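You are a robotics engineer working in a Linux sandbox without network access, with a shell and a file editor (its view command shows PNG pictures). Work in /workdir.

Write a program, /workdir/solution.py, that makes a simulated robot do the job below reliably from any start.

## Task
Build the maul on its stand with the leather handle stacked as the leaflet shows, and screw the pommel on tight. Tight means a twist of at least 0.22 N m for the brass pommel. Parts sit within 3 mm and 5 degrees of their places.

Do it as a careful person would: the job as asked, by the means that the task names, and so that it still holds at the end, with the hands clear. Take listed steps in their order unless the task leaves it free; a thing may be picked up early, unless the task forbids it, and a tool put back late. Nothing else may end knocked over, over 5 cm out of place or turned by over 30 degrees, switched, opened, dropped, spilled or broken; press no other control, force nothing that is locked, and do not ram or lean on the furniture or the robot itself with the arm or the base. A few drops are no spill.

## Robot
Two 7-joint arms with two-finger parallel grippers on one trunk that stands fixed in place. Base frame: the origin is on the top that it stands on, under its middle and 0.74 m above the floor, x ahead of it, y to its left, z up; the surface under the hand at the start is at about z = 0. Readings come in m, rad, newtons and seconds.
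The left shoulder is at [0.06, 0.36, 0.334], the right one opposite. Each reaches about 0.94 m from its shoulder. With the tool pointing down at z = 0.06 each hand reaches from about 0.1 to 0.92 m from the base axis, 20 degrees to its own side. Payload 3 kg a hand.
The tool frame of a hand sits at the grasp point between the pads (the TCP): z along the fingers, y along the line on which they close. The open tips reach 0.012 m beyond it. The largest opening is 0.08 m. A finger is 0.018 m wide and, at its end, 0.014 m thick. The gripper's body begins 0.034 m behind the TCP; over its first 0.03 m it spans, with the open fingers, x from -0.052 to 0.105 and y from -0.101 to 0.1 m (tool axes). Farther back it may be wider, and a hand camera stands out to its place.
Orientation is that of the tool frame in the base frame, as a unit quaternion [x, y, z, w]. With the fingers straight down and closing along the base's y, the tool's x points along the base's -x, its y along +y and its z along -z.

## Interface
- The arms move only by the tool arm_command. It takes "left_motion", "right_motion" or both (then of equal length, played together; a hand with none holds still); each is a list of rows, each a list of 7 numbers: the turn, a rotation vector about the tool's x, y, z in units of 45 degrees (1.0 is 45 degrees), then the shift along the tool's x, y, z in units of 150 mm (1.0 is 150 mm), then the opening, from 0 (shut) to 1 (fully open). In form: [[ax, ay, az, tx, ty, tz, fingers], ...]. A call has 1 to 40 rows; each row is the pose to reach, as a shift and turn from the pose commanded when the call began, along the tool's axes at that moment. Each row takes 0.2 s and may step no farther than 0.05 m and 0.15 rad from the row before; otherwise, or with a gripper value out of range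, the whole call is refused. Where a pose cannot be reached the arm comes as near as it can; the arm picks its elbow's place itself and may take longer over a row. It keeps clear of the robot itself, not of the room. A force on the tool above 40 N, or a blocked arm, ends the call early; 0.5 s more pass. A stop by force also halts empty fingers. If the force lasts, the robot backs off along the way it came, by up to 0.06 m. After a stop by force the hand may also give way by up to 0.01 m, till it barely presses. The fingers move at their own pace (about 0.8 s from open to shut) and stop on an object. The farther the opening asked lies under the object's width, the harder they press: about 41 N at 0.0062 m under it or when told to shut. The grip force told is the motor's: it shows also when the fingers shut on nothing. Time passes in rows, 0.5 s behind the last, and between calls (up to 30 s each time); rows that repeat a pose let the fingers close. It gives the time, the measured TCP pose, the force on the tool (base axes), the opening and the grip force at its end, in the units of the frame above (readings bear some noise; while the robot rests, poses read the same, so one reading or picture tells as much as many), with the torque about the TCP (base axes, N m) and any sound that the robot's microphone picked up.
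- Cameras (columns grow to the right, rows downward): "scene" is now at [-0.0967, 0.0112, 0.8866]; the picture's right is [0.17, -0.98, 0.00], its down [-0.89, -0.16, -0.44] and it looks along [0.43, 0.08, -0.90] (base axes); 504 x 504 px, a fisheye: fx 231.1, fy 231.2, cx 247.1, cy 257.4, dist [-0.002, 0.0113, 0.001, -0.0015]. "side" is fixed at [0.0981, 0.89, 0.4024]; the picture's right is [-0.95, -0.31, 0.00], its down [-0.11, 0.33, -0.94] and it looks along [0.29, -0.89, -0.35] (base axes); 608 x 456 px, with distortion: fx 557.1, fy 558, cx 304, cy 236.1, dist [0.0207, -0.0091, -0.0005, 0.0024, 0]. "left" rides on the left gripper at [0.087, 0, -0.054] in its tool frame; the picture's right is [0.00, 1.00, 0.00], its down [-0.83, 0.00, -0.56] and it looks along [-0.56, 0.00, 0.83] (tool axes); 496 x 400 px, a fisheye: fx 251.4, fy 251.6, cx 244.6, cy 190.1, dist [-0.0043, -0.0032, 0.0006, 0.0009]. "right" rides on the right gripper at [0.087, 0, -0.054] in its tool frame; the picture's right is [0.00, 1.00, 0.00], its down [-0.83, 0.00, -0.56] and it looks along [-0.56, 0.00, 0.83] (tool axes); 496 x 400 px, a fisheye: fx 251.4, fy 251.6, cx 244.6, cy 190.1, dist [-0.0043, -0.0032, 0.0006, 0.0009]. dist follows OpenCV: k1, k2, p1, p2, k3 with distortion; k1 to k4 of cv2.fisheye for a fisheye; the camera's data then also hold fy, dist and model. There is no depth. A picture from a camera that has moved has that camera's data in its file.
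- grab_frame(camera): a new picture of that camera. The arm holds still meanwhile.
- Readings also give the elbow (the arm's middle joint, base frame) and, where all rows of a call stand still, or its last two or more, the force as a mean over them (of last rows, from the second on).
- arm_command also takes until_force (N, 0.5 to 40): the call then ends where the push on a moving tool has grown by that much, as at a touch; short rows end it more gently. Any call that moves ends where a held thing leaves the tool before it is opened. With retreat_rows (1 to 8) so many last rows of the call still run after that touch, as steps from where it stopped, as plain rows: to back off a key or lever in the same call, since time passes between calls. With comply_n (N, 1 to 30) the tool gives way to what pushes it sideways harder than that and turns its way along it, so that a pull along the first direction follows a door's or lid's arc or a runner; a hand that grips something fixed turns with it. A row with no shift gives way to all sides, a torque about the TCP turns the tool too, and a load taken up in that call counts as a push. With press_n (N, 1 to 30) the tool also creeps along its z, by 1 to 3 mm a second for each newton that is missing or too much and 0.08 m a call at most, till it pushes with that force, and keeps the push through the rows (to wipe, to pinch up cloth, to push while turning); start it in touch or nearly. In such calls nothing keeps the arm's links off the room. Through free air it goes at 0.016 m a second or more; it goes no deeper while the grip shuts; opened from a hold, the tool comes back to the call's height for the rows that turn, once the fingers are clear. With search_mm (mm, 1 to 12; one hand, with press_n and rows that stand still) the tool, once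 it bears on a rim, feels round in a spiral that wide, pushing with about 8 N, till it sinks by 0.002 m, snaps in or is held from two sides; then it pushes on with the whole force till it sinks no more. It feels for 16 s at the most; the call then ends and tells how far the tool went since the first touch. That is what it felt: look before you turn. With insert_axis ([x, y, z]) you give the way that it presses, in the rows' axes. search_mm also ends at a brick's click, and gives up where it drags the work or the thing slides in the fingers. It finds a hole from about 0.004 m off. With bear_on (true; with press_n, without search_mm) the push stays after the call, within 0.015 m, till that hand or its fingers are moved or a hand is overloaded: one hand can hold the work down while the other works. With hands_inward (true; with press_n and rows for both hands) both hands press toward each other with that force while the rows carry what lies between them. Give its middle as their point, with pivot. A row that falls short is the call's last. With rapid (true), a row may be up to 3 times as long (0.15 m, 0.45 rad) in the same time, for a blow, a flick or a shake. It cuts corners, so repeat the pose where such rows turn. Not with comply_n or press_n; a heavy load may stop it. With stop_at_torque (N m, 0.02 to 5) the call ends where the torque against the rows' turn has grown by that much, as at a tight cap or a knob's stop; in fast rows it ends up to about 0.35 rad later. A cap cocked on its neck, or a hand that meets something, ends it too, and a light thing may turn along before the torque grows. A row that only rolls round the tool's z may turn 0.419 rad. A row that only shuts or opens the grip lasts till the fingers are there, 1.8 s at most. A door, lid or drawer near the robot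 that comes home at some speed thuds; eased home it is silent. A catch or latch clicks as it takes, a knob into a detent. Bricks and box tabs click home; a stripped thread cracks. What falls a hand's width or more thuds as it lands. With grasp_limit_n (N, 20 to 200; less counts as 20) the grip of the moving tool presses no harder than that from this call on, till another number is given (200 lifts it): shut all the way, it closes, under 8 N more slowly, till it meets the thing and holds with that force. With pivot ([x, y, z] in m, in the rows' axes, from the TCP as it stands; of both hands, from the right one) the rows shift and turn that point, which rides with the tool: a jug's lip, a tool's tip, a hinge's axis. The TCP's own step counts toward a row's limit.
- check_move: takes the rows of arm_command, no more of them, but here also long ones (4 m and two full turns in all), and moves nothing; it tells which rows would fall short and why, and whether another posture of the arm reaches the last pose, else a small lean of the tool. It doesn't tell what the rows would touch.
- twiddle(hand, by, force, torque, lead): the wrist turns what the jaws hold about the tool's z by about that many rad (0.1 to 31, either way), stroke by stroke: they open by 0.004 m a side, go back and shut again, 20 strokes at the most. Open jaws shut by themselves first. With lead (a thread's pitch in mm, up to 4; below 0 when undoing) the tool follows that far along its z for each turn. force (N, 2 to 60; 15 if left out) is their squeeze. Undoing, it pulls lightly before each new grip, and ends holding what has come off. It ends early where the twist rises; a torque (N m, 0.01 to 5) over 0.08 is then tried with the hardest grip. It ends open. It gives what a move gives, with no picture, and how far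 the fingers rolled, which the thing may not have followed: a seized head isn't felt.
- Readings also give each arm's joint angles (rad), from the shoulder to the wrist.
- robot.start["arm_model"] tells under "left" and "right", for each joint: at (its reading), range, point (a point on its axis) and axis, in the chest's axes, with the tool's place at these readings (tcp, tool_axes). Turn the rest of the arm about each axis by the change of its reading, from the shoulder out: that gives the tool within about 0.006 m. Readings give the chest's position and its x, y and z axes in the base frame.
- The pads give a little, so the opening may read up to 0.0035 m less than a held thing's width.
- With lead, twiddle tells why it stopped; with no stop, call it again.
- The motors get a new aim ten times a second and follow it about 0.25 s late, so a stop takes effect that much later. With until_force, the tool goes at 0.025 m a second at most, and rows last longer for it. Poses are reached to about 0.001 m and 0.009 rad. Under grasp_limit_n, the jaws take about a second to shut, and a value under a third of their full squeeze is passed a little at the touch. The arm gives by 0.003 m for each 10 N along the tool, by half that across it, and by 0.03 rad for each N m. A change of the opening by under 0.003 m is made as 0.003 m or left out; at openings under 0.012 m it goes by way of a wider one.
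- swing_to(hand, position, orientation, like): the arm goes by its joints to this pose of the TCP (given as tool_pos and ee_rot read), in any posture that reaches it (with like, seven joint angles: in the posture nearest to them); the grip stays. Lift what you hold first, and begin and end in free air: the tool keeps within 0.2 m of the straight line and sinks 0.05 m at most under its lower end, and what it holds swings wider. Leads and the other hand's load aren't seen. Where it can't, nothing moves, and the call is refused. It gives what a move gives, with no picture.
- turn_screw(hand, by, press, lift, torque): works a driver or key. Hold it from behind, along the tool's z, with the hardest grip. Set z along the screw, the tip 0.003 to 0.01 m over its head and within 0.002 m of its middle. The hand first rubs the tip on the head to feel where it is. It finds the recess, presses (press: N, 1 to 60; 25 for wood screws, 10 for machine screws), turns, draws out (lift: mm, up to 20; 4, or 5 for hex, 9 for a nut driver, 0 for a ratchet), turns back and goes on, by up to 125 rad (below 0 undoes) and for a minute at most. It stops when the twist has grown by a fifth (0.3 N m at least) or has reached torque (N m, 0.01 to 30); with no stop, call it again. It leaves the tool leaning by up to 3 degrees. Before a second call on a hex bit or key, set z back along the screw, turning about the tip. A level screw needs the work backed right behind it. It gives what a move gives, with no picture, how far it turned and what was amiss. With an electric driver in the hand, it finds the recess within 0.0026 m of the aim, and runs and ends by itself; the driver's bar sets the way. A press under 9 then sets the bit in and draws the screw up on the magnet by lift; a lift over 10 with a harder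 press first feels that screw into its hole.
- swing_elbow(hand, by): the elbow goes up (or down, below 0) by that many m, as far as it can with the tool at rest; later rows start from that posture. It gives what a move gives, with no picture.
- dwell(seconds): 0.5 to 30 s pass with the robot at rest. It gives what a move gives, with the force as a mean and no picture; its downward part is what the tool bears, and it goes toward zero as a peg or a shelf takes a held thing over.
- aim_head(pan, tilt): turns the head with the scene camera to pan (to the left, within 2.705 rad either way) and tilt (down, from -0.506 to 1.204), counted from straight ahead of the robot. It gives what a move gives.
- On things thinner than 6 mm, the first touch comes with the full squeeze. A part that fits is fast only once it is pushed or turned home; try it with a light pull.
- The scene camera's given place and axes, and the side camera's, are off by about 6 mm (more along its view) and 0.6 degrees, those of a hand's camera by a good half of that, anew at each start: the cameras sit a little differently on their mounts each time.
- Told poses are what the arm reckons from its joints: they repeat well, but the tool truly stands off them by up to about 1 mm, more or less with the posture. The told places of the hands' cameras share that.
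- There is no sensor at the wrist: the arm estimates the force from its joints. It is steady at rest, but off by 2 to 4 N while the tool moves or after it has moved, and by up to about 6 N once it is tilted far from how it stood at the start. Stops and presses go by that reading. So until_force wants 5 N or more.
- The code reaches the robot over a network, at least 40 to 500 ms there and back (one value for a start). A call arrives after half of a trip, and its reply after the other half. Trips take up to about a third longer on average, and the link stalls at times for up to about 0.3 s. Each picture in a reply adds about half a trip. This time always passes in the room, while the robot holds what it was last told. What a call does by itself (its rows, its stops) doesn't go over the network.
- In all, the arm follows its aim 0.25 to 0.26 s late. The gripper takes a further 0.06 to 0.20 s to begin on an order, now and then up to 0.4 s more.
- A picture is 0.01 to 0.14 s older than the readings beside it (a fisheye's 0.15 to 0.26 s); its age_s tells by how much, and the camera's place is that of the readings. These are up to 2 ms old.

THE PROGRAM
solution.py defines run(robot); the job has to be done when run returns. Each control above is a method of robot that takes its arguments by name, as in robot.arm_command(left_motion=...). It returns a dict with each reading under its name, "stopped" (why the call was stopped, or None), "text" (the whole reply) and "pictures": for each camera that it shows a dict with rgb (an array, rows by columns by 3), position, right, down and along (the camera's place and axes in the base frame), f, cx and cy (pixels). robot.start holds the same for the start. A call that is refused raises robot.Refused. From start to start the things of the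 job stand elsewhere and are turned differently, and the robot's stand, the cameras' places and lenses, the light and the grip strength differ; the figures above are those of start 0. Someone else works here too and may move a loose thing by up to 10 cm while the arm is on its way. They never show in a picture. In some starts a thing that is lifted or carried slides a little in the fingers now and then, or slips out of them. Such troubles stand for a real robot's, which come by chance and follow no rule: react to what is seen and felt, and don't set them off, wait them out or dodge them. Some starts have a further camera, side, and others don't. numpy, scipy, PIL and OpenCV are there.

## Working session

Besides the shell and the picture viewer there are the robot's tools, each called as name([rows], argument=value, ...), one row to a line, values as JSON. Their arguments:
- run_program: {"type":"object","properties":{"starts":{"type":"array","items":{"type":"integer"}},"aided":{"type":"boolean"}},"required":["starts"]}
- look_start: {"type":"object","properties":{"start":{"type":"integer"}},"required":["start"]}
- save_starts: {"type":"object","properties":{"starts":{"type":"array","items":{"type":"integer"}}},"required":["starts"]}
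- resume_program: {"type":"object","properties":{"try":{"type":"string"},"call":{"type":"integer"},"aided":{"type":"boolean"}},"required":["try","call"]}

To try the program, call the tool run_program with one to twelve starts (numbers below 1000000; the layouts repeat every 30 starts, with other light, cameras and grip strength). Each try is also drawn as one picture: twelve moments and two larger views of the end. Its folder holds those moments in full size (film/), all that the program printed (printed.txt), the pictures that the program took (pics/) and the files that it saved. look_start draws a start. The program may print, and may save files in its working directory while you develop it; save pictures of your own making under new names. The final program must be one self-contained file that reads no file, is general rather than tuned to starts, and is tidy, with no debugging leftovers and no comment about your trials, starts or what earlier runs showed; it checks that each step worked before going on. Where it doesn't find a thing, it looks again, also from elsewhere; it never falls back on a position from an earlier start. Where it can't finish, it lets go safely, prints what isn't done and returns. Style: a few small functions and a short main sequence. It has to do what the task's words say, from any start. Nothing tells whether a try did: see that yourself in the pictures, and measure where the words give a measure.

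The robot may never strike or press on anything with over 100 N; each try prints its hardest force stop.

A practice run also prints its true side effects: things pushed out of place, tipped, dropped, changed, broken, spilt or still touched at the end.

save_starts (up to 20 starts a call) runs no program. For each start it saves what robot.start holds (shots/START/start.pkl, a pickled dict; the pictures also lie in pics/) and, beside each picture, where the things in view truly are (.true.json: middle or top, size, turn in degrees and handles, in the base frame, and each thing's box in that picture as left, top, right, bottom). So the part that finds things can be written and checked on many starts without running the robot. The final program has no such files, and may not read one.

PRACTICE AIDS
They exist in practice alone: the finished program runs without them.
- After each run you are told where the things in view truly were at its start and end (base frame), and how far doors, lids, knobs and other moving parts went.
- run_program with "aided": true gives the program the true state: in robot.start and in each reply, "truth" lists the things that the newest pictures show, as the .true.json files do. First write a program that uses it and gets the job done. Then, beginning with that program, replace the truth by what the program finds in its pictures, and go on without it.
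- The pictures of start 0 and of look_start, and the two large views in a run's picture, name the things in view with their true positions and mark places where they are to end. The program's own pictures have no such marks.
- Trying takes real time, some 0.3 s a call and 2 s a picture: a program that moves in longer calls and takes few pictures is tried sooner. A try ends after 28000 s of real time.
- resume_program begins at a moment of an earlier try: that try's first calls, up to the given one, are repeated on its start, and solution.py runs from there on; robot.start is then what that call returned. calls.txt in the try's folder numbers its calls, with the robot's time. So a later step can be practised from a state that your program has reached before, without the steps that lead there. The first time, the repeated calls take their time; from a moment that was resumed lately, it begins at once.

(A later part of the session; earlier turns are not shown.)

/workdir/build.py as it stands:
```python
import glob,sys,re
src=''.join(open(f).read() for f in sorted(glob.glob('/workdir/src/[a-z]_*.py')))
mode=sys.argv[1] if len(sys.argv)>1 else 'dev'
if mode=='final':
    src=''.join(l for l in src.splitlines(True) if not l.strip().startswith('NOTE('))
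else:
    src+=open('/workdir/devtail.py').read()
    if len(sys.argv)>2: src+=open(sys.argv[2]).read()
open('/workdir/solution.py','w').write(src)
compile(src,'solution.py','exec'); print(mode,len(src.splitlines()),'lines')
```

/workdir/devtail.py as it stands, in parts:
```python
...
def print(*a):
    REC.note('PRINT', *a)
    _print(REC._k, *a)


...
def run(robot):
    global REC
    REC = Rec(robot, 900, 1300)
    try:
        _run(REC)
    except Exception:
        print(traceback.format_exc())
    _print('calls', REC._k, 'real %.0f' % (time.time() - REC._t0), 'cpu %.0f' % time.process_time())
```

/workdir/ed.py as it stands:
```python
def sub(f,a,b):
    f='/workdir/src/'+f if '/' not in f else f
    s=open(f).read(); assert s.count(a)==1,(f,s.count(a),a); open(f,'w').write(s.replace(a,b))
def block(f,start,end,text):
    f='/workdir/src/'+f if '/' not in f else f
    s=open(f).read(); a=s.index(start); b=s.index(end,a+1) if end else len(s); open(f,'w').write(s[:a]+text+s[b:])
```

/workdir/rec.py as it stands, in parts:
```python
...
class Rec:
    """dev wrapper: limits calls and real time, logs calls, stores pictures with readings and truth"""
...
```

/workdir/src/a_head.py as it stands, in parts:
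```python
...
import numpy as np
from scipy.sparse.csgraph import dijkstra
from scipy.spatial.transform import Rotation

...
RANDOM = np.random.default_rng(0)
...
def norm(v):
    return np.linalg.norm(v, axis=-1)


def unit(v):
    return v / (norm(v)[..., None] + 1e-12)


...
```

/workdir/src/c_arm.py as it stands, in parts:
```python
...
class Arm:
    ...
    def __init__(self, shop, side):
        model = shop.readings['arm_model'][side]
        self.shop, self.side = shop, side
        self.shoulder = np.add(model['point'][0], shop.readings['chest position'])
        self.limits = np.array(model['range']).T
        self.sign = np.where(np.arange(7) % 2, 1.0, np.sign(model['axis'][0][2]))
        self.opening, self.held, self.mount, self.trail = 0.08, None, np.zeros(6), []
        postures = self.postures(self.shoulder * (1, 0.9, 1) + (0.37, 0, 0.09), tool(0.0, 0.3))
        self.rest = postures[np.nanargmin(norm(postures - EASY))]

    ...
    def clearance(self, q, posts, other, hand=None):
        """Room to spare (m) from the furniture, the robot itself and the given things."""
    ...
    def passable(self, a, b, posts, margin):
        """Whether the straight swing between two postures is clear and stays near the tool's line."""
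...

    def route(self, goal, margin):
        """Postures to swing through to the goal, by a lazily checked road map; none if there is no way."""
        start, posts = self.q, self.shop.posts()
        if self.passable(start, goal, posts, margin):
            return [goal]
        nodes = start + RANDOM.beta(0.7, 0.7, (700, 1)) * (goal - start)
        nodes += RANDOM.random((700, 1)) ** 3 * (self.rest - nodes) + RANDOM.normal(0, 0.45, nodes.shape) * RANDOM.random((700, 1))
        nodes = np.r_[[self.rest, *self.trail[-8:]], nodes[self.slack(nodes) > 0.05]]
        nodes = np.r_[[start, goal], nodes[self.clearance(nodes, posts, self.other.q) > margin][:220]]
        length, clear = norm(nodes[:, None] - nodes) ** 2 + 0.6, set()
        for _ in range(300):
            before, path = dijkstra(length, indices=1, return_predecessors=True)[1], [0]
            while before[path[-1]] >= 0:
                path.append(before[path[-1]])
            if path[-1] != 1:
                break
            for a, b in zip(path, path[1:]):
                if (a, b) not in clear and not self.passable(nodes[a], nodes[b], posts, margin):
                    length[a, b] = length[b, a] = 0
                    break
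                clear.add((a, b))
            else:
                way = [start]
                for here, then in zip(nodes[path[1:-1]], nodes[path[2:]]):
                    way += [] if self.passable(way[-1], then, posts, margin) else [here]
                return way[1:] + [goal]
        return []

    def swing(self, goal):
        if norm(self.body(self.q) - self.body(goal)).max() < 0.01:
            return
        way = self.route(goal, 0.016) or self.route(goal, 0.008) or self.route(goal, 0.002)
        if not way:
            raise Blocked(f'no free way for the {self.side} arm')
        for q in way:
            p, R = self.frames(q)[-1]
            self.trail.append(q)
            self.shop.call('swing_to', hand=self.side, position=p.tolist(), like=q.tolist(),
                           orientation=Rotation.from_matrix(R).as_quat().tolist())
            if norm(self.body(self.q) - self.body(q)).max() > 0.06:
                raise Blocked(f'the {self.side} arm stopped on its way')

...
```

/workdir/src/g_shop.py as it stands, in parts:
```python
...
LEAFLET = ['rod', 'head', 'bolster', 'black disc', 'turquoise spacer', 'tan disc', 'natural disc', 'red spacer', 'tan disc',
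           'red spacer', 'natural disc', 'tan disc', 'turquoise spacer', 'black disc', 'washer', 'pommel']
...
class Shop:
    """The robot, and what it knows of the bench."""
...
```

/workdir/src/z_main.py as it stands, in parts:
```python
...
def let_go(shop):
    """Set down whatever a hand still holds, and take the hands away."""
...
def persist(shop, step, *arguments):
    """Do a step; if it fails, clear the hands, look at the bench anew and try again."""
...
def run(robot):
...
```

```bash
cd /workdir && cat > e1.py <<'EOF'
from ed import *
block('src/c_arm.py','    def route(self, goal, margin):','    def swing(self, goal):','''    def route(self, goal, margin):
        """Postures to swing through to the goal, by two trees that grow toward each other; none if there is no way."""
        start, posts = self.q, self.shop.posts()

        def free(a, b):
            return self.passable(a, b, posts, margin)

        def shortened(way):
            ahead = next((k for k in range(len(way) - 1, 1, -1) if free(way[0], way[k])), 1)
            return way[:1] + shortened(way[ahead:]) if len(way) > 2 else way
        if free(start, goal):
            return [goal]
        aims = start + RANDOM.beta(0.7, 0.7, (600, 1)) * (goal - start)
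        aims += RANDOM.random((600, 1)) ** 2 * (self.rest - aims) + RANDOM.normal(0, np.linspace(0.15, 1.2, 600)[:, None], aims.shape)
        trees, ways = ([[start]], [[goal]]), []
        for k, aim in enumerate(aims.clip(self.limits[0] + 0.05, self.limits[1] - 0.05)):
            near = min(trees[k % 2], key=lambda branch: norm(branch[-1] - aim))
            node = near[-1] + unit(aim - near[-1]) * min(norm(aim - near[-1]), RANDOM.uniform(0.3, 1.2))
            if len(ways) < 6 and self.clearance(node, posts, self.other.q) > margin and free(near[-1], node):
                trees[k % 2].append(near + [node])
                meeting = min(trees[1 - k % 2], key=lambda branch: norm(branch[-1] - node))
                if free(node, meeting[-1]):
                    ways.append(shortened(meeting + [node] + near[::-1] if k % 2 else near + [node] + meeting[::-1]))
        return min(ways, key=lambda way: (norm(np.diff(way, axis=0)) + 0.3).sum(), default=[])[1:]

''')
sub('src/c_arm.py',"self.opening, self.held, self.mount, self.trail = 0.08, None, np.zeros(6), []","self.opening, self.held, self.mount = 0.08, None, np.zeros(6)")
sub('src/c_arm.py',"            self.trail.append(q)\n","")
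sub('src/a_head.py',"from scipy.sparse.csgraph import dijkstra\n","")
sub('devtail.py','Rec(robot, 900, 1300)','Rec(robot, 1000, 1900)')
EOF
cat ed.py; python e1.py; sed -i 's/(.prm.,Arm.route),(.rrt.,rrt)/("new",Arm.route),/' rb2.py; timeout 500 python rb2.py
```

```text
def sub(f,a,b):
    f='/workdir/src/'+f if '/' not in f else f
    s=open(f).read(); assert s.count(a)==1,(f,s.count(a),a); open(f,'w').write(s.replace(a,b))
def block(f,start,end,text):
    f='/workdir/src/'+f if '/' not in f else f
    s=open(f).read(); a=s.index(start); b=s.index(end,a+1) if end else len(s); open(f,'w').write(s[:a]+text+s[b:])
new 0.016 134 134 len 1.19 max 2.29 n 2.2 t 39.8 []
new 0.008 134 134 len 1.15 max 2.25 n 2.0 t 36.3 []Traceback (most recent call last):
  File "/workdir/e1.py", line 31, in <module>
    sub('devtail.py','Rec(robot, 900, 1300)','Rec(robot, 1000, 1900)')
    ~~~^^^^^^^^^^^^^^^^^^^^^^^^^^^^^^^^^^^^^^^^^^^^^^^^^^^^^^^^^^^^^^^
  File "/workdir/ed.py", line 3, in sub
    s=open(f).read(); assert s.count(a)==1,(f,s.count(a),a); open(f,'w').write(s.replace(a,b))
      ~~~~^^^
FileNotFoundError: [Errno 2] No such file or directory: '/workdir/src/devtail.py'
```

```bash
cd /workdir && sed -i 's/Rec(robot, 900, 1300)/Rec(robot, 1000, 1900)/' devtail.py && cat > e1.py <<'EOF'
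from ed import *
block('z_main.py','def run(robot):',None,'''def run(robot):
    shop = None
    try:
        shop = Shop(robot)
        persist(shop, prepare)
        for kind in LEAFLET:
            persist(shop, build_on, kind)
        persist(shop, tighten)
        print('The maul is built and its pommel is tight.')
    except Trouble as trouble:
        left = LEAFLET[len(shop.built):] if shop else LEAFLET
        print(f'{trouble}. Not done:', ', '.join([*left, 'tightening the pommel']))
    try:
        if shop:
            let_go(shop)
    except Trouble as trouble:
        print(trouble)
''')
EOF
python e1.py && (timeout 560 python dry.py 3 8 16 17 24 > /tmp/d1.txt & timeout 560 python dry.py 6 10 23 26 21 19 > /tmp/d2.txt; wait; cat /tmp/d1.txt /tmp/d2.txt); python build.py dev
```

```text
16 rodL120 rodL86 rodL14 blaL48 turL47 tanL70 natL29 tanR48 swings 67 12s
3 rodL80 rodL0 blaR47 turL48 tanR48 natL48 wasR48 swings 55 8s
17 rodL120 rodR86 rodL39 turL47 natL48 pomL14 swings 70 14s
24 rodL150 rodR80 rodR15 turL47 blaR69 swings 66 9s
8 rodL90 rodL86 rodL14 blaR54 turL48 tanR47 blaL70 swings 62 10s
10 rodL87 rodL15 blaL61 turL48 tanR48 swings 56 9s
19 rodL29 natL69 blaR47 wasR47 swings 53 9s
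21 rodL15 turL48 natL62 blaR70 swings 51 7s
23 rodL86 rodL15 blaR47 tanL29 tanL48 tanR70 turL47 wasR47 swings 61 8s
26 rodL86 rodR30 heaL48 blaL47 turL48 tanR48 blaR48 swings 51 8s
6 rodL74 rodL0 blaL48 turL47 tanR48 natL62 blaR47 swings 58 8s
dev 1301 lines
```

run_program(starts=[36,37,39,41,42,43,45,48], aided=true)

```text
start 36: the program ran to its end; ended at 613 s after 382 calls; force stops 0; side effects: none; picture: runs/024_start36/film.png
truly, at the start (base frame, m): maul stand middle [0.353, 0.08, 0.013], turned -81.0 degrees; maul rod middle [0.577, 0.465, 0.015], turned -12.0 degrees; maul head middle [0.345, 0.538, 0.041], turned -147.0 degrees; brass bolster middle [0.365, 0.27, 0.015], turned -90.0 degrees; black leather disc middle [0.182, -0.252, 0.006], turned 98.0 degrees; turquoise leather spacer middle [0.26, 0.41, 0.02], turned -90.0 degrees; tan leather disc middle [0.447, -0.283, 0.013], turned 84.0 degrees; natural leather disc middle [0.214, 0.52, 0.012], turned -134.0 degrees; red leather spacer middle [0.26, -0.13, 0.02], turned -90.0 degrees; tan leather disc middle [0.445, 0.343, 0.013], turned -69.0 degrees; red leather spacer middle [0.33, -0.34, 0.02], turned -90.0 degrees; natural leather disc middle [0.394, -0.166, 0.015], turned -73.0 degrees; tan leather disc middle [0.221, -0.309, 0.015], turned -72.0 degrees; turquoise leather spacer middle [0.33, -0.27, 0.02], turned -90.0 degrees; black leather disc middle [0.26, 0.34, 0.015], turned -90.0 degrees; steel washer middle [0.26, -0.2, 0.019], turned -90.0 degrees
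truly, at the end (base frame, m): maul stand middle [0.353, 0.08, 0.013], turned -81.0 degrees; maul rod middle [0.353, 0.08, 0.122], turned 42.0 degrees; maul head middle [0.353, 0.081, 0.062], turned 105.0 degrees; brass bolster middle [0.353, 0.081, 0.102], turned -48.0 degrees; black leather disc middle [0.352, 0.08, 0.206], turned 35.0 degrees; turquoise leather spacer middle [0.352, 0.08, 0.122], turned -107.0 degrees; tan leather disc middle [0.353, 0.08, 0.16], turned 123.0 degrees; natural leather disc middle [0.352, 0.08, 0.143], turned -169.0 degrees; red leather spacer middle [0.353, 0.08, 0.151], turned -148.0 degrees; tan leather disc middle [0.352, 0.08, 0.189], turned 35.0 degrees; red leather spacer middle [0.352, 0.08, 0.168], turned -78.0 degrees; natural leather disc middle [0.352, 0.08, 0.177], turned -91.0 degrees; tan leather disc middle [0.353, 0.08, 0.131], turned -89.0 degrees; turquoise leather spacer middle [0.352, 0.08, 0.197], turned -75.0 degrees; black leather disc middle [0.353, 0.081, 0.114], turned -58.0 degrees; steel washer middle [0.352, 0.08, 0.213], turned -124.0 degrees
380 The maul is built and its pommel is tight.
calls 382 real 715 cpu 65

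start 37: the program ran to its end; ended at 598 s after 384 calls; force stops 0; side effects: none; picture: runs/024_start37/film.png
truly, at the start (base frame, m): maul stand middle [0.325, 0.07, 0.013], turned -159.0 degrees; maul rod middle [0.416, 0.432, 0.113], turned -128.0 degrees; maul head middle [0.357, 0.352, 0.044], turned -89.0 degrees; brass bolster middle [0.394, 0.246, 0.015], turned 87.0 degrees; black leather disc middle [0.234, -0.252, 0.015], turned 102.0 degrees; turquoise leather spacer middle [0.251, 0.415, 0.02], turned -89.0 degrees; tan leather disc middle [0.324, -0.166, 0.015], turned -112.0 degrees; natural leather disc middle [0.253, 0.275, 0.015], turned -89.0 degrees; red leather spacer middle [0.261, -0.13, 0.02], turned -90.0 degrees; tan leather disc middle [0.219, 0.477, 0.015], turned -93.0 degrees; red leather spacer middle [0.332, -0.34, 0.02], turned -90.0 degrees; natural leather disc middle [0.392, -0.175, 0.015], turned -22.0 degrees; tan leather disc middle [0.157, -0.246, 0.006], turned 83.0 degrees; turquoise leather spacer middle [0.332, -0.27, 0.02], turned -90.0 degrees; black leather disc middle [0.371, 0.504, 0.015], turned 18.0 degrees; steel washer middle [0.261, -0.2, 0.019], turned -90.0 degrees
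truly, at the end (base frame, m): maul stand middle [0.325, 0.07, 0.013], turned -159.0 degrees; maul rod middle [0.325, 0.07, 0.122], turned -156.0 degrees; maul head middle [0.325, 0.07, 0.062], turned -65.0 degrees; brass bolster middle [0.325, 0.07, 0.102], turned 118.0 degrees; black leather disc middle [0.325, 0.07, 0.206], turned 72.0 degrees; turquoise leather spacer middle [0.325, 0.07, 0.122], turned -137.0 degrees; tan leather disc middle [0.325, 0.07, 0.16], turned -122.0 degrees; natural leather disc middle [0.325, 0.07, 0.143], turned -87.0 degrees; red leather spacer middle [0.325, 0.07, 0.168], turned -107.0 degrees; tan leather disc middle [0.325, 0.07, 0.131], turned -151.0 degrees; red leather spacer middle [0.325, 0.07, 0.151], turned -78.0 degrees; natural leather disc middle [0.325, 0.07, 0.177], turned 20.0 degrees; tan leather disc middle [0.325, 0.07, 0.189], turned 37.0 degrees; turquoise leather spacer middle [0.325, 0.07, 0.197], turned -78.0 degrees; black leather disc middle [0.325, 0.07, 0.114], turned -28.0 degrees; steel washer middle [0.325, 0.07, 0.213], turned -91.0 degrees
73 the bolster slipped out of the fingers; trying again
382 The maul is built and its pommel is tight.
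calls 384 real 748 cpu 70

start 39: the program ran to its end; ended at 607 s after 388 calls; force stops 0; side effects: none; picture: runs/024_start39/film.png
truly, at the start (base frame, m): maul stand middle [0.299, 0.057, 0.013], turned 7.0 degrees; maul rod middle [0.353, 0.475, 0.113], turned 6.0 degrees; maul head middle [0.377, 0.367, 0.044], turned 108.0 degrees; brass bolster middle [0.255, 0.529, 0.012], turned 143.0 degrees; black leather disc middle [0.164, -0.108, 0.006], turned -173.0 degrees; turquoise leather spacer middle [0.26, 0.41, 0.02], turned -90.0 degrees; tan leather disc middle [0.413, -0.364, 0.015], turned 57.0 degrees; natural leather disc middle [0.421, 0.249, 0.015], turned 164.0 degrees; red leather spacer middle [0.26, -0.13, 0.02], turned -90.0 degrees; tan leather disc middle [0.429, 0.449, 0.015], turned -123.0 degrees; red leather spacer middle [0.33, -0.34, 0.02], turned -90.0 degrees; natural leather disc middle [0.412, -0.215, 0.015], turned -153.0 degrees; tan leather disc middle [0.121, -0.238, 0.006], turned 169.0 degrees; turquoise leather spacer middle [0.33, -0.27, 0.02], turned -90.0 degrees; black leather disc middle [0.364, 0.286, 0.015], turned -65.0 degrees; steel washer middle [0.26, -0.2, 0.019], turned -90.0 degrees
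truly, at the end (base frame, m): maul stand middle [0.299, 0.057, 0.013], turned 7.0 degrees; maul rod middle [0.299, 0.057, 0.122], turned 10.0 degrees; maul head middle [0.299, 0.057, 0.062], turned 120.0 degrees; brass bolster middle [0.299, 0.058, 0.102], turned -8.0 degrees; black leather disc middle [0.299, 0.057, 0.206], turned -180.0 degrees; turquoise leather spacer middle [0.299, 0.058, 0.122], turned -81.0 degrees; tan leather disc middle [0.299, 0.058, 0.189], turned 81.0 degrees; natural leather disc middle [0.299, 0.058, 0.143], turned 113.0 degrees; red leather spacer middle [0.299, 0.058, 0.168], turned -96.0 degrees; tan leather disc middle [0.299, 0.057, 0.131], turned 170.0 degrees; red leather spacer middle [0.299, 0.058, 0.151], turned -107.0 degrees; natural leather disc middle [0.299, 0.058, 0.177], turned -122.0 degrees; tan leather disc middle [0.299, 0.058, 0.16], turned 142.0 degrees; turquoise leather spacer middle [0.299, 0.058, 0.197], turned -51.0 degrees; black leather disc middle [0.299, 0.057, 0.114], turned -98.0 degrees; steel washer middle [0.298, 0.057, 0.213], turned -112.0 degrees
75 the bolster slipped out of the fingers; trying again
386 The maul is built and its pommel is tight.
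calls 388 real 750 cpu 74

start 41: the program ran to its end; ended at 553 s after 349 calls; force stops 0; side effects: none; picture: runs/024_start41/film.png
truly, at the start (base frame, m): maul stand middle [0.307, 0.029, 0.013], turned 48.0 degrees; maul rod middle [0.43, 0.441, 0.113], turned -21.0 degrees; maul head middle [0.414, 0.354, 0.044], turned 37.0 degrees; brass bolster middle [0.401, 0.25, 0.015], turned 6.0 degrees; black leather disc middle [0.28, -0.34, 0.015], turned -39.0 degrees; turquoise leather spacer middle [0.26, 0.41, 0.02], turned -90.0 degrees; tan leather disc middle [0.338, -0.134, 0.015], turned -75.0 degrees; natural leather disc middle [0.342, 0.444, 0.015], turned 95.0 degrees; red leather spacer middle [0.262, -0.143, 0.02], turned -90.0 degrees; tan leather disc middle [0.356, 0.506, 0.015], turned 53.0 degrees; red leather spacer middle [0.332, -0.353, 0.02], turned -90.0 degrees; natural leather disc middle [0.402, -0.179, 0.015], turned 146.0 degrees; tan leather disc middle [0.132, -0.108, 0.006], turned 9.0 degrees; turquoise leather spacer middle [0.332, -0.283, 0.02], turned -90.0 degrees; black leather disc middle [0.204, 0.439, 0.01], turned 4.0 degrees; steel washer middle [0.262, -0.213, 0.019], turned -90.0 degrees
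truly, at the end (base frame, m): maul stand middle [0.307, 0.029, 0.013], turned 48.0 degrees; maul rod middle [0.307, 0.029, 0.122], turned 51.0 degrees; maul head middle [0.307, 0.029, 0.062], turned -33.0 degrees; brass bolster middle [0.308, 0.029, 0.102], turned -19.0 degrees; black leather disc middle [0.307, 0.029, 0.206], turned -35.0 degrees; turquoise leather spacer middle [0.307, 0.029, 0.122], turned -71.0 degrees; tan leather disc middle [0.307, 0.029, 0.16], turned -162.0 degrees; natural leather disc middle [0.307, 0.029, 0.143], turned 53.0 degrees; red leather spacer middle [0.307, 0.029, 0.151], turned -87.0 degrees; tan leather disc middle [0.307, 0.029, 0.131], turned -20.0 degrees; red leather spacer middle [0.307, 0.029, 0.168], turned -70.0 degrees; natural leather disc middle [0.307, 0.029, 0.177], turned 107.0 degrees; tan leather disc middle [0.307, 0.029, 0.189], turned -27.0 degrees; turquoise leather spacer middle [0.307, 0.029, 0.197], turned -84.0 degrees; black leather disc middle [0.307, 0.029, 0.114], turned -9.0 degrees; steel washer middle [0.307, 0.029, 0.213], turned -89.0 degrees
347 The maul is built and its pommel is tight.
calls 349 real 716 cpu 63

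start 42: the program ran to its end; ended at 717 s after 488 calls; force stops 0; side effects: ml pommel is still touched; picture: runs/024_start42/film.png
truly, at the start (base frame, m): maul stand middle [0.3, 0.023, 0.013], turned -70.0 degrees; maul rod middle [0.352, 0.351, 0.113], turned -106.0 degrees; maul head middle [0.277, 0.504, 0.044], turned -67.0 degrees; brass bolster middle [0.389, 0.268, 0.015], turned -87.0 degrees; black leather disc middle [0.112, -0.229, 0.006], turned -122.0 degrees; turquoise leather spacer middle [0.257, 0.42, 0.02], turned -93.0 degrees; tan leather disc middle [0.422, -0.314, 0.015], turned -39.0 degrees; natural leather disc middle [0.249, 0.28, 0.015], turned -93.0 degrees; red leather spacer middle [0.26, -0.13, 0.02], turned -90.0 degrees; tan leather disc middle [0.416, 0.508, 0.015], turned -77.0 degrees; red leather spacer middle [0.33, -0.34, 0.02], turned -90.0 degrees; natural leather disc middle [0.384, -0.144, 0.015], turned -162.0 degrees; tan leather disc middle [0.181, -0.264, 0.006], turned -157.0 degrees; turquoise leather spacer middle [0.33, -0.27, 0.02], turned -90.0 degrees; black leather disc middle [0.433, 0.369, 0.015], turned 94.0 degrees; steel washer middle [0.26, -0.2, 0.019], turned -90.0 degrees
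truly, at the end (base frame, m): maul stand middle [0.3, 0.023, 0.013], turned -70.0 degrees; maul rod middle [0.301, 0.022, 0.122], turned -70.0 degrees; maul head middle [0.301, 0.022, 0.062], turned -106.0 degrees; brass bolster middle [0.301, 0.022, 0.103], turned -159.0 degrees; black leather disc middle [0.301, 0.022, 0.114], turned -176.0 degrees; turquoise leather spacer middle [0.301, 0.022, 0.197], turned -114.0 degrees; tan leather disc middle [0.301, 0.022, 0.131], turned -71.0 degrees; natural leather disc middle [0.301, 0.022, 0.176], turned -100.0 degrees; red leather spacer middle [0.301, 0.022, 0.151], turned -88.0 degrees; tan leather disc middle [0.301, 0.022, 0.159], turned -95.0 degrees; red leather spacer middle [0.301, 0.022, 0.168], turned -84.0 degrees; natural leather disc middle [0.301, 0.022, 0.143], turned 145.0 degrees; tan leather disc middle [0.301, 0.022, 0.188], turned 134.0 degrees; turquoise leather spacer middle [0.301, 0.022, 0.122], turned 4.0 degrees; black leather disc middle [0.301, 0.022, 0.205], turned 91.0 degrees; steel washer middle [0.301, 0.022, 0.212], turned -85.0 degrees
346 the pommel does not go on; trying again
417 the pommel does not go on; trying again
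486 the pommel does not go on; trying again
487 the left arm cannot get there
487 giving up. Not done: pommel, tightening the pommel
488 the left arm cannot get there
calls 488 real 944 cpu 74

start 43: the program ran to its end; ended at 637 s after 410 calls; force stops 0; side effects: none; picture: runs/024_start43/film.png
truly, at the start (base frame, m): maul stand middle [0.37, 0.023, 0.013], turned 6.0 degrees; maul rod middle [0.318, 0.49, 0.113], turned -5.0 degrees; maul head middle [0.394, 0.266, 0.044], turned -114.0 degrees; brass bolster middle [0.424, 0.363, 0.015], turned -8.0 degrees; black leather disc middle [0.26, -0.355, 0.015], turned 166.0 degrees; turquoise leather spacer middle [0.258, 0.417, 0.02], turned -93.0 degrees; tan leather disc middle [0.415, -0.174, 0.015], turned -82.0 degrees; natural leather disc middle [0.252, 0.277, 0.015], turned -93.0 degrees; red leather spacer middle [0.26, -0.13, 0.02], turned -90.0 degrees; tan leather disc middle [0.425, 0.462, 0.015], turned -70.0 degrees; red leather spacer middle [0.33, -0.34, 0.02], turned -90.0 degrees; natural leather disc middle [0.397, -0.101, 0.015], turned -58.0 degrees; tan leather disc middle [0.152, -0.231, 0.006], turned 120.0 degrees; turquoise leather spacer middle [0.33, -0.27, 0.02], turned -90.0 degrees; black leather disc middle [0.358, 0.371, 0.015], turned -157.0 degrees; steel washer middle [0.26, -0.2, 0.019], turned -90.0 degrees
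truly, at the end (base frame, m): maul stand middle [0.37, 0.023, 0.013], turned 6.0 degrees; maul rod middle [0.37, 0.023, 0.122], turned -51.0 degrees; maul head middle [0.369, 0.023, 0.062], turned -141.0 degrees; brass bolster middle [0.37, 0.023, 0.102], turned -42.0 degrees; black leather disc middle [0.369, 0.023, 0.114], turned 174.0 degrees; turquoise leather spacer middle [0.37, 0.024, 0.122], turned -81.0 degrees; tan leather disc middle [0.369, 0.023, 0.16], turned -42.0 degrees; natural leather disc middle [0.369, 0.024, 0.143], turned -65.0 degrees; red leather spacer middle [0.369, 0.023, 0.168], turned -81.0 degrees; tan leather disc middle [0.369, 0.023, 0.189], turned 150.0 degrees; red leather spacer middle [0.369, 0.024, 0.151], turned -95.0 degrees; natural leather disc middle [0.369, 0.024, 0.177], turned -34.0 degrees; tan leather disc middle [0.369, 0.024, 0.131], turned 55.0 degrees; turquoise leather spacer middle [0.369, 0.023, 0.197], turned -52.0 degrees; black leather disc middle [0.369, 0.023, 0.206], turned -159.0 degrees; steel washer middle [0.369, 0.023, 0.213], turned -93.0 degrees
261 the turquoise spacer slipped out of the fingers; trying again
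408 The maul is built and its pommel is tight.
calls 410 real 820 cpu 68

start 45: the program ran to its end; ended at 439 s after 254 calls; force stops 0; side effects: none; picture: runs/024_start45/film.png
truly, at the start (base frame, m): maul stand middle [0.342, -0.069, 0.013], turned 18.0 degrees; maul rod middle [0.316, 0.383, 0.113], turned 155.0 degrees; maul head middle [0.419, 0.387, 0.044], turned 175.0 degrees; brass bolster middle [0.399, 0.175, 0.015], turned 100.0 degrees; black leather disc middle [0.244, -0.411, 0.015], turned 6.0 degrees; turquoise leather spacer middle [0.256, 0.326, 0.02], turned -90.0 degrees; tan leather disc middle [0.388, -0.476, 0.015], turned -171.0 degrees; natural leather disc middle [0.454, 0.246, 0.006], turned 161.0 degrees; red leather spacer middle [0.26, -0.23, 0.02], turned -90.0 degrees; tan leather disc middle [0.247, 0.428, 0.015], turned 30.0 degrees; red leather spacer middle [0.33, -0.44, 0.02], turned -90.0 degrees; natural leather disc middle [0.461, -0.35, 0.006], turned 147.0 degrees; tan leather disc middle [0.123, -0.214, 0.006], turned 141.0 degrees; turquoise leather spacer middle [0.33, -0.37, 0.02], turned -90.0 degrees; black leather disc middle [0.379, 0.247, 0.015], turned -163.0 degrees; steel washer middle [0.26, -0.3, 0.019], turned -90.0 degrees
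truly, at the end (base frame, m): maul stand middle [0.342, -0.069, 0.013], turned 18.0 degrees; maul rod middle [0.342, -0.07, 0.122], turned 139.0 degrees; maul head middle [0.341, -0.07, 0.062], turned 164.0 degrees; brass bolster middle [0.342, -0.07, 0.103], turned 134.0 degrees; black leather disc middle [0.244, -0.411, 0.015], turned 6.0 degrees; turquoise leather spacer middle [0.342, -0.07, 0.122], turned -67.0 degrees; tan leather disc middle [0.342, -0.07, 0.16], turned 178.0 degrees; natural leather disc middle [0.342, -0.07, 0.143], turned 157.0 degrees; red leather spacer middle [0.342, -0.07, 0.151], turned -57.0 degrees; tan leather disc middle [0.247, 0.428, 0.015], turned 30.0 degrees; red leather spacer middle [0.342, -0.07, 0.168], turned -162.0 degrees; natural leather disc middle [0.461, -0.35, 0.006], turned 147.0 degrees; tan leather disc middle [0.342, -0.07, 0.131], turned 97.0 degrees; turquoise leather spacer middle [0.33, -0.37, 0.02], turned -90.0 degrees; black leather disc middle [0.342, -0.07, 0.114], turned 173.0 degrees; steel washer middle [0.26, -0.3, 0.019], turned -90.0 degrees
210 the right arm cannot get there; trying again
225 the right arm cannot get there; trying again
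239 the right arm cannot get there; trying again
253 the right arm cannot get there
253 giving up. Not done: natural disc, tan disc, turquoise spacer, black disc, washer, pommel, tightening the pommel
calls 254 real 498 cpu 73

start 48: the program ran to its end; ended at 616 s after 385 calls; force stops 0; side effects: none; picture: runs/024_start48/film.png
truly, at the start (base frame, m): maul stand middle [0.311, 0.071, 0.013], turned -95.0 degrees; maul rod middle [0.365, 0.435, 0.113], turned -90.0 degrees; maul head middle [0.455, 0.415, 0.041], turned 23.0 degrees; brass bolster middle [0.365, 0.27, 0.015], turned -90.0 degrees; black leather disc middle [0.281, -0.28, 0.015], turned 171.0 degrees; turquoise leather spacer middle [0.26, 0.41, 0.02], turned -90.0 degrees; tan leather disc middle [0.376, -0.201, 0.015], turned -70.0 degrees; natural leather disc middle [0.26, 0.27, 0.015], turned -90.0 degrees; red leather spacer middle [0.26, -0.13, 0.02], turned -90.0 degrees; tan leather disc middle [0.215, 0.518, 0.013], turned -72.0 degrees; red leather spacer middle [0.33, -0.34, 0.02], turned -90.0 degrees; natural leather disc middle [0.411, -0.347, 0.015], turned -74.0 degrees; tan leather disc middle [0.214, -0.325, 0.013], turned 84.0 degrees; turquoise leather spacer middle [0.33, -0.27, 0.02], turned -90.0 degrees; black leather disc middle [0.329, 0.512, 0.015], turned 47.0 degrees; steel washer middle [0.26, -0.2, 0.019], turned -90.0 degrees
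truly, at the end (base frame, m): maul stand middle [0.311, 0.071, 0.013], turned -95.0 degrees; maul rod middle [0.311, 0.071, 0.122], turned -92.0 degrees; maul head middle [0.311, 0.071, 0.062], turned -11.0 degrees; brass bolster middle [0.311, 0.071, 0.102], turned -92.0 degrees; black leather disc middle [0.31, 0.071, 0.114], turned -175.0 degrees; turquoise leather spacer middle [0.31, 0.072, 0.197], turned -109.0 degrees; tan leather disc middle [0.31, 0.072, 0.189], turned -59.0 degrees; natural leather disc middle [0.31, 0.071, 0.177], turned -108.0 degrees; red leather spacer middle [0.31, 0.072, 0.168], turned -84.0 degrees; tan leather disc middle [0.311, 0.072, 0.131], turned -100.0 degrees; red leather spacer middle [0.31, 0.071, 0.151], turned -79.0 degrees; natural leather disc middle [0.31, 0.071, 0.143], turned 47.0 degrees; tan leather disc middle [0.31, 0.071, 0.16], turned 41.0 degrees; turquoise leather spacer middle [0.311, 0.071, 0.122], turned -93.0 degrees; black leather disc middle [0.31, 0.071, 0.206], turned 89.0 degrees; steel washer middle [0.31, 0.072, 0.213], turned -124.0 degrees
147 the natural disc slipped out of the fingers; trying again
383 The maul is built and its pommel is tight.
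calls 385 real 819 cpu 70
```

```bash
cd /workdir && cat lg.sh ctx.sh st.py cm.py; ./lg.sh 024_start42 305 348 230
```

```text
#!/bin/bash
# lg.sh run from to
awk -v a=$2 -v b=$3 '{ if ($1 ~ /^[0-9]+$/) k=$1; if (k>=a && k<=b) print }' runs/$1/log.txt | sed 's/<persist<persist//; s/<fetch<build_on//; s/<build_on//; s/real [0-9]* //; s/arm_command //; s/: the force on the tool changed.*got//' | cut -c1-${4:-260}
#!/bin/bash
# ctx.sh run pattern before after
for f in runs/$1*/log.txt; do echo "== $f"; grep -B${3:-3} -A${4:-0} "$2" $f | cut -c1-${5:-330}; done
import sys,glob,re,numpy as np
# stats of measure / seen errors and lowering attempts
for f in sorted(glob.glob('/workdir/runs/%s*/log.txt'%sys.argv[1])):
    L=open(f).read().split('\n'); out=[]; cur=None
    for l in L:
        if 'NOTE' not in l: continue
        w=l.split()
        th=re.findall(r'\[([a-z ]+) p\[.*?\] tilt([\d.]+) sc([\d.]+)(?: err\[(.*?)\])?\]',l)
        if w[2]=='measure':
            e=[np.array(t[3].split(),float) if t[3] else np.full(3,np.nan) for t in th]
            rel=np.hypot(*(e[0]-e[1])[:2])
            cur=[w[1],th[0][0][:3],'rel%.1f z%.1f t%s sc%s/%s'%(rel,e[0][2],th[0][1],th[0][2],th[1][2]),0,rel>1.9 or abs(e[0][2])>2.4 or float(th[0][2])<.42 or float(th[1][2])<.42]; out.append(cur)
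        if w[2]=='lowered': cur[3]+=1
        if w[2]=='seen':
            e=np.array(th[0][3].split(),float) if th[0][3] else np.zeros(3)
            if abs(e).max()>2 or float(th[0][2])<0.42: out.append([w[1],'SEEN '+th[0][0],'%s t%s sc%s'%(e,th[0][1],th[0][2]),1,True])
    print(f.split('/')[3],len(out))
    for o in out:
        if o[3]!=1 or o[4]: print('    ',*o[:4])
import sys,glob,cv2,numpy as np
# cm.py cols glob...
fs=[f for g in sys.argv[2:] for f in sorted(glob.glob('/workdir/runs/'+g))]
ims=[]
for f in fs:
    i=cv2.imread(f); cv2.putText(i,f.split('/')[3][4:],(3,295),0,0.42,(0,255,255),1); ims.append(i)
c=int(sys.argv[1])
while len(ims)%c: ims.append(ims[0]*0)
cv2.imwrite('/workdir/v/m.png',np.vstack([np.hstack(ims[i:i+c]) for i in range(0,len(ims),c)])); print(len(fs))
305 t=473.2 right move<reach<pick [0.3234, -0.2108, 0.0587] w 0.05 F [0.6, 0.0, 0.8] q    
306 t=475.4 right move<reach<pick [0.3092, -0.2048, 0.0333] w 0.05 F [1.1, -1.4, 0.5] q   {'until_force': 8} 
307 t=476.3 right grip<pick [0.3092, -0.2049, 0.0333] w 0.0357 F [1.3, -1.7, 0.6] q    
308 t=477.7 right move<lift_out<pick [0.3221, -0.21, 0.0593] w 0.0357 F [0.9, -0.1, -0.9] q    
309 t=479.2 right move<lift_out<pick [0.3224, -0.21, 0.1192] w 0.0357 F [0.0, 0.1, -1.3] q    
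310 t=480.7 swing_to right swing<take_up<present<put_on [0.3902, -0.1743, 0.2047] w 0.0357 F [0.7, 0.0, -2.4] q [0.473, -0.016, -0.002, 2.402, 0.093, 1.258, 0.103] ('OFF', [0.21, -0.02, 0.26, 2.4, 0.1, 1.26, 0.1])  
311 t=482.4 swing_to right swing<take_up<present<put_on [0.3453, 0.0279, 0.2647] w 0.0357 F [1.2, -0.5, -2.2] q [0.346, 0.122, 0.476, 2.091, 0.293, 1.353, 0.611]   
312 PIC right look<measure<put_on
   NOTE 312 measure right [pommel p[0.3511 0.0286 0.2415] tilt16.7 sc0.49] [stand p[0.2995 0.0224 0.    ] tilt0.0 sc0.64 err[0.5 0.6 0.5]]
   NOTE 312 prior [pommel p[0.3455 0.0279 0.2399] tilt0.1 sc0.82]
313 t=484.0 right move<reach<put_on [0.3019, 0.0222, 0.2642] w 0.0357 F [0.7, 1.5, -2.0] q    
314 t=485.0 right move<put_on [0.3001, 0.0227, 0.2543] w 0.0357 F [1.0, -0.3, -2.9] q    
315 t=486.4 right move<put_on [0.3, 0.0226, 0.2509] w 0.0353 F [1.0, 0.1, -2.3] q   {'until_force': 6} stopped in row 4 (right hand)
   NOTE 315 lowered pommel [ -0.558   0.036 226.998] [ 1.   0.1 -2.3]
316 t=487.3 right move<put_on [0.3032, 0.022, 0.2555] w 0.0353 F [2.1, 0.3, -2.2] q    
317 t=488.9 right move<put_on [0.3035, 0.0229, 0.2504] w 0.0353 F [2.9, 1.1, 0.2] q   {'until_force': 6} stopped in row 5 (right hand)
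   NOTE 317 lowered pommel [  2.942   0.336 226.498] [2.9 1.1 0.2]
318 t=489.9 right move<put_on [0.3016, 0.0248, 0.2549] w 0.0353 F [1.9, 0.4, -2.5] q    
319 t=491.4 right move<put_on [0.3015, 0.025, 0.2503] w 0.0353 F [1.8, 0.1, 0.7] q   {'until_force': 6} stopped in row 5 (right hand)
   NOTE 319 lowered pommel [  0.942   2.436 226.398] [1.8 0.1 0.7]
320 t=492.3 right move<put_on [0.2995, 0.0241, 0.2548] w 0.0353 F [1.8, -0.1, -1.4] q    
321 t=493.9 right move<put_on [0.2989, 0.0248, 0.2497] w 0.0351 F [0.9, 0.2, -0.7] q   {'until_force': 6} stopped in row 5 (right hand)
   NOTE 321 lowered pommel [ -1.658   2.236 225.798] [ 0.9  0.2 -0.7]
322 t=494.9 right move<put_on [0.2988, 0.022, 0.2551] w 0.0351 F [1.1, 0.3, -3.1] q    
323 t=496.4 right move<put_on [0.2981, 0.0219, 0.2502] w 0.0351 F [2.7, -0.1, -0.8] q   {'until_force': 6} stopped in row 5 (right hand)
   NOTE 323 lowered pommel [ -2.458  -0.664 226.298] [ 2.7 -0.1 -0.8]
324 t=497.3 right move<put_on [0.2991, 0.0208, 0.255] w 0.0351 F [2.6, 0.7, -1.7] q    
325 t=498.9 right move<put_on [0.2997, 0.021, 0.2501] w 0.0351 F [1.4, 0.1, -1.4] q   {'until_force': 6} stopped in row 5 (right hand)
   NOTE 325 lowered pommel [ -0.858  -1.564 226.198] [ 1.4  0.1 -1.4]
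326 t=499.9 right move<put_on [0.3017, 0.02, 0.255] w 0.0351 F [1.8, 0.2, -2.3] q    
327 t=501.4 right move<put_on [0.3013, 0.02, 0.2503] w 0.0351 F [1.7, 0.2, -0.4] q   {'until_force': 6} stopped in row 5 (right hand)
   NOTE 327 lowered pommel [  0.742  -2.564 226.398] [ 1.7  0.2 -0.4]
328 t=502.3 right move<reach<put_on [0.3011, 0.023, 0.264] w 0.0351 F [2.0, 0.8, -1.4] q    
329 t=503.4 swing_to right swing<take_up<present<put_on [0.347, 0.0264, 0.2633] w 0.0351 F [1.5, -0.8, -2.2] q [0.264, 0.305, 0.513, 1.927, 0.353, 1.602, 0.613]   
330 PIC right look<measure<put_on
   NOTE 330 measure right [pommel p[0.3437 0.0261 0.2416] tilt3.8 sc0.56] [stand p[0.3001 0.0226 0.    ] tilt0.0 sc0.60 err[-0.1  0.4  0.5]]
   NOTE 330 prior [pommel p[0.3459 0.0263 0.2394] tilt0.2 sc0.49]
331 t=504.8 right move<reach<put_on [0.3012, 0.0231, 0.2616] w 0.0351 F [2.1, 0.6, -2.6] q    
332 t=505.7 right move<put_on [0.3022, 0.0229, 0.2536] w 0.0351 F [1.8, 1.3, -2.2] q    
333 t=507.8 right move<put_on [0.3026, 0.0229, 0.2448] w 0.0351 F [3.6, 1.8, -1.6] q   {'until_force': 6} stopped in row 8 (right hand)
   NOTE 333 lowered pommel [  0.688   0.076 222.881] [ 3.6  1.8 -1.6]
334 t=508.7 right move<put_on [0.3038, 0.0224, 0.2534] w 0.035 F [1.7, -0.2, -2.3] q    
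335 t=510.6 right move<put_on [0.3036, 0.0237, 0.2449] w 0.035 F [1.5, 1.6, -0.7] q   {'until_force': 6} stopped in row 7 (right hand)
   NOTE 335 lowered pommel [  1.688   0.876 222.981] [ 1.5  1.6 -0.7]
336 t=511.6 right move<put_on [0.3039, 0.0239, 0.2524] w 0.035 F [1.6, 0.1, -2.8] q    
337 t=513.4 right move<put_on [0.3033, 0.0246, 0.2449] w 0.035 F [1.8, -1.1, -0.3] q   {'until_force': 6} stopped in row 6 (right hand)
   NOTE 337 lowered pommel [  1.388   1.776 222.981] [ 1.8 -1.1 -0.3]
338 t=514.4 right move<put_on [0.3005, 0.0247, 0.253] w 0.035 F [1.6, 0.2, -1.8] q    
339 t=516.3 right move<put_on [0.3015, 0.0249, 0.2451] w 0.035 F [2.1, -0.9, 0.3] q   {'until_force': 6} stopped in row 7 (right hand)
   NOTE 339 lowered pommel [ -0.412   2.076 223.181] [ 2.1 -0.9  0.3]
340 t=517.3 right move<put_on [0.2985, 0.0232, 0.2525] w 0.035 F [2.2, -0.8, -2.9] q    
341 t=518.5 right move<put_on [0.299, 0.023, 0.2498] w 0.035 F [1.9, 0.1, -1.2] q   {'until_force': 6} stopped in row 4 (right hand)
   NOTE 341 lowered pommel [ -2.912   0.176 227.881] [ 1.9  0.1 -1.2]
342 t=519.5 right move<put_on [0.3008, 0.0206, 0.2531] w 0.035 F [1.9, 0.0, -3.0] q    
343 t=520.7 right move<put_on [0.3008, 0.0206, 0.2501] w 0.035 F [2.6, -0.1, -0.4] q   {'until_force': 6} stopped in row 3 (right hand)
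   NOTE 343 lowered pommel [ -1.112  -2.224 228.181] [ 2.6 -0.1 -0.4]
344 t=521.7 right move<put_on [0.3027, 0.0208, 0.2529] w 0.035 F [2.3, 0.6, -2.5] q    
345 t=522.9 right move<put_on [0.3034, 0.021, 0.25] w 0.035 F [0.7, 0.1, 0.0] q   {'until_force': 6} stopped in row 3 (right hand)
   NOTE 345 lowered pommel [  1.488  -1.824 228.081] [0.7 0.1 0. ]
346 t=523.9 right move<reach<put_on [0.302, 0.0218, 0.2621] w 0.035 F [1.2, 0.4, -2.4] q    
PRINT the pommel does not go on; trying again
347 t=525.0 right move<let_go [0.3016, 0.0224, 0.3021] w 0.035 F [1.5, 0.2, -2.6] q    
348 t=526.7 swing_to right swing<take_up<set_down<let_go [0.1825, 0.1129, 0.243] w 0.035 F [1.9, 1.3, -2.0] q [0.649, 0.199, 0.483, 2.105, 0.492, 1.335, 0.604]   
```

```bash
cd /workdir && python cm.py 4 '024_start42/crops/3[0-9][0-9]_*' && ls runs/024_start42/crops | tail -20
```

```text
10
293_measure_00.png
293_measure_10.png
304_seen_00.png
304_seen_01.png
312_measure_00.png
312_measure_10.png
330_measure_00.png
330_measure_10.png
373_seen_00.png
373_seen_01.png
382_measure_00.png
382_measure_10.png
401_measure_00.png
401_measure_10.png
444_seen_00.png
444_seen_01.png
452_measure_00.png
452_measure_10.png
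470_measure_00.png
470_measure_10.png
```

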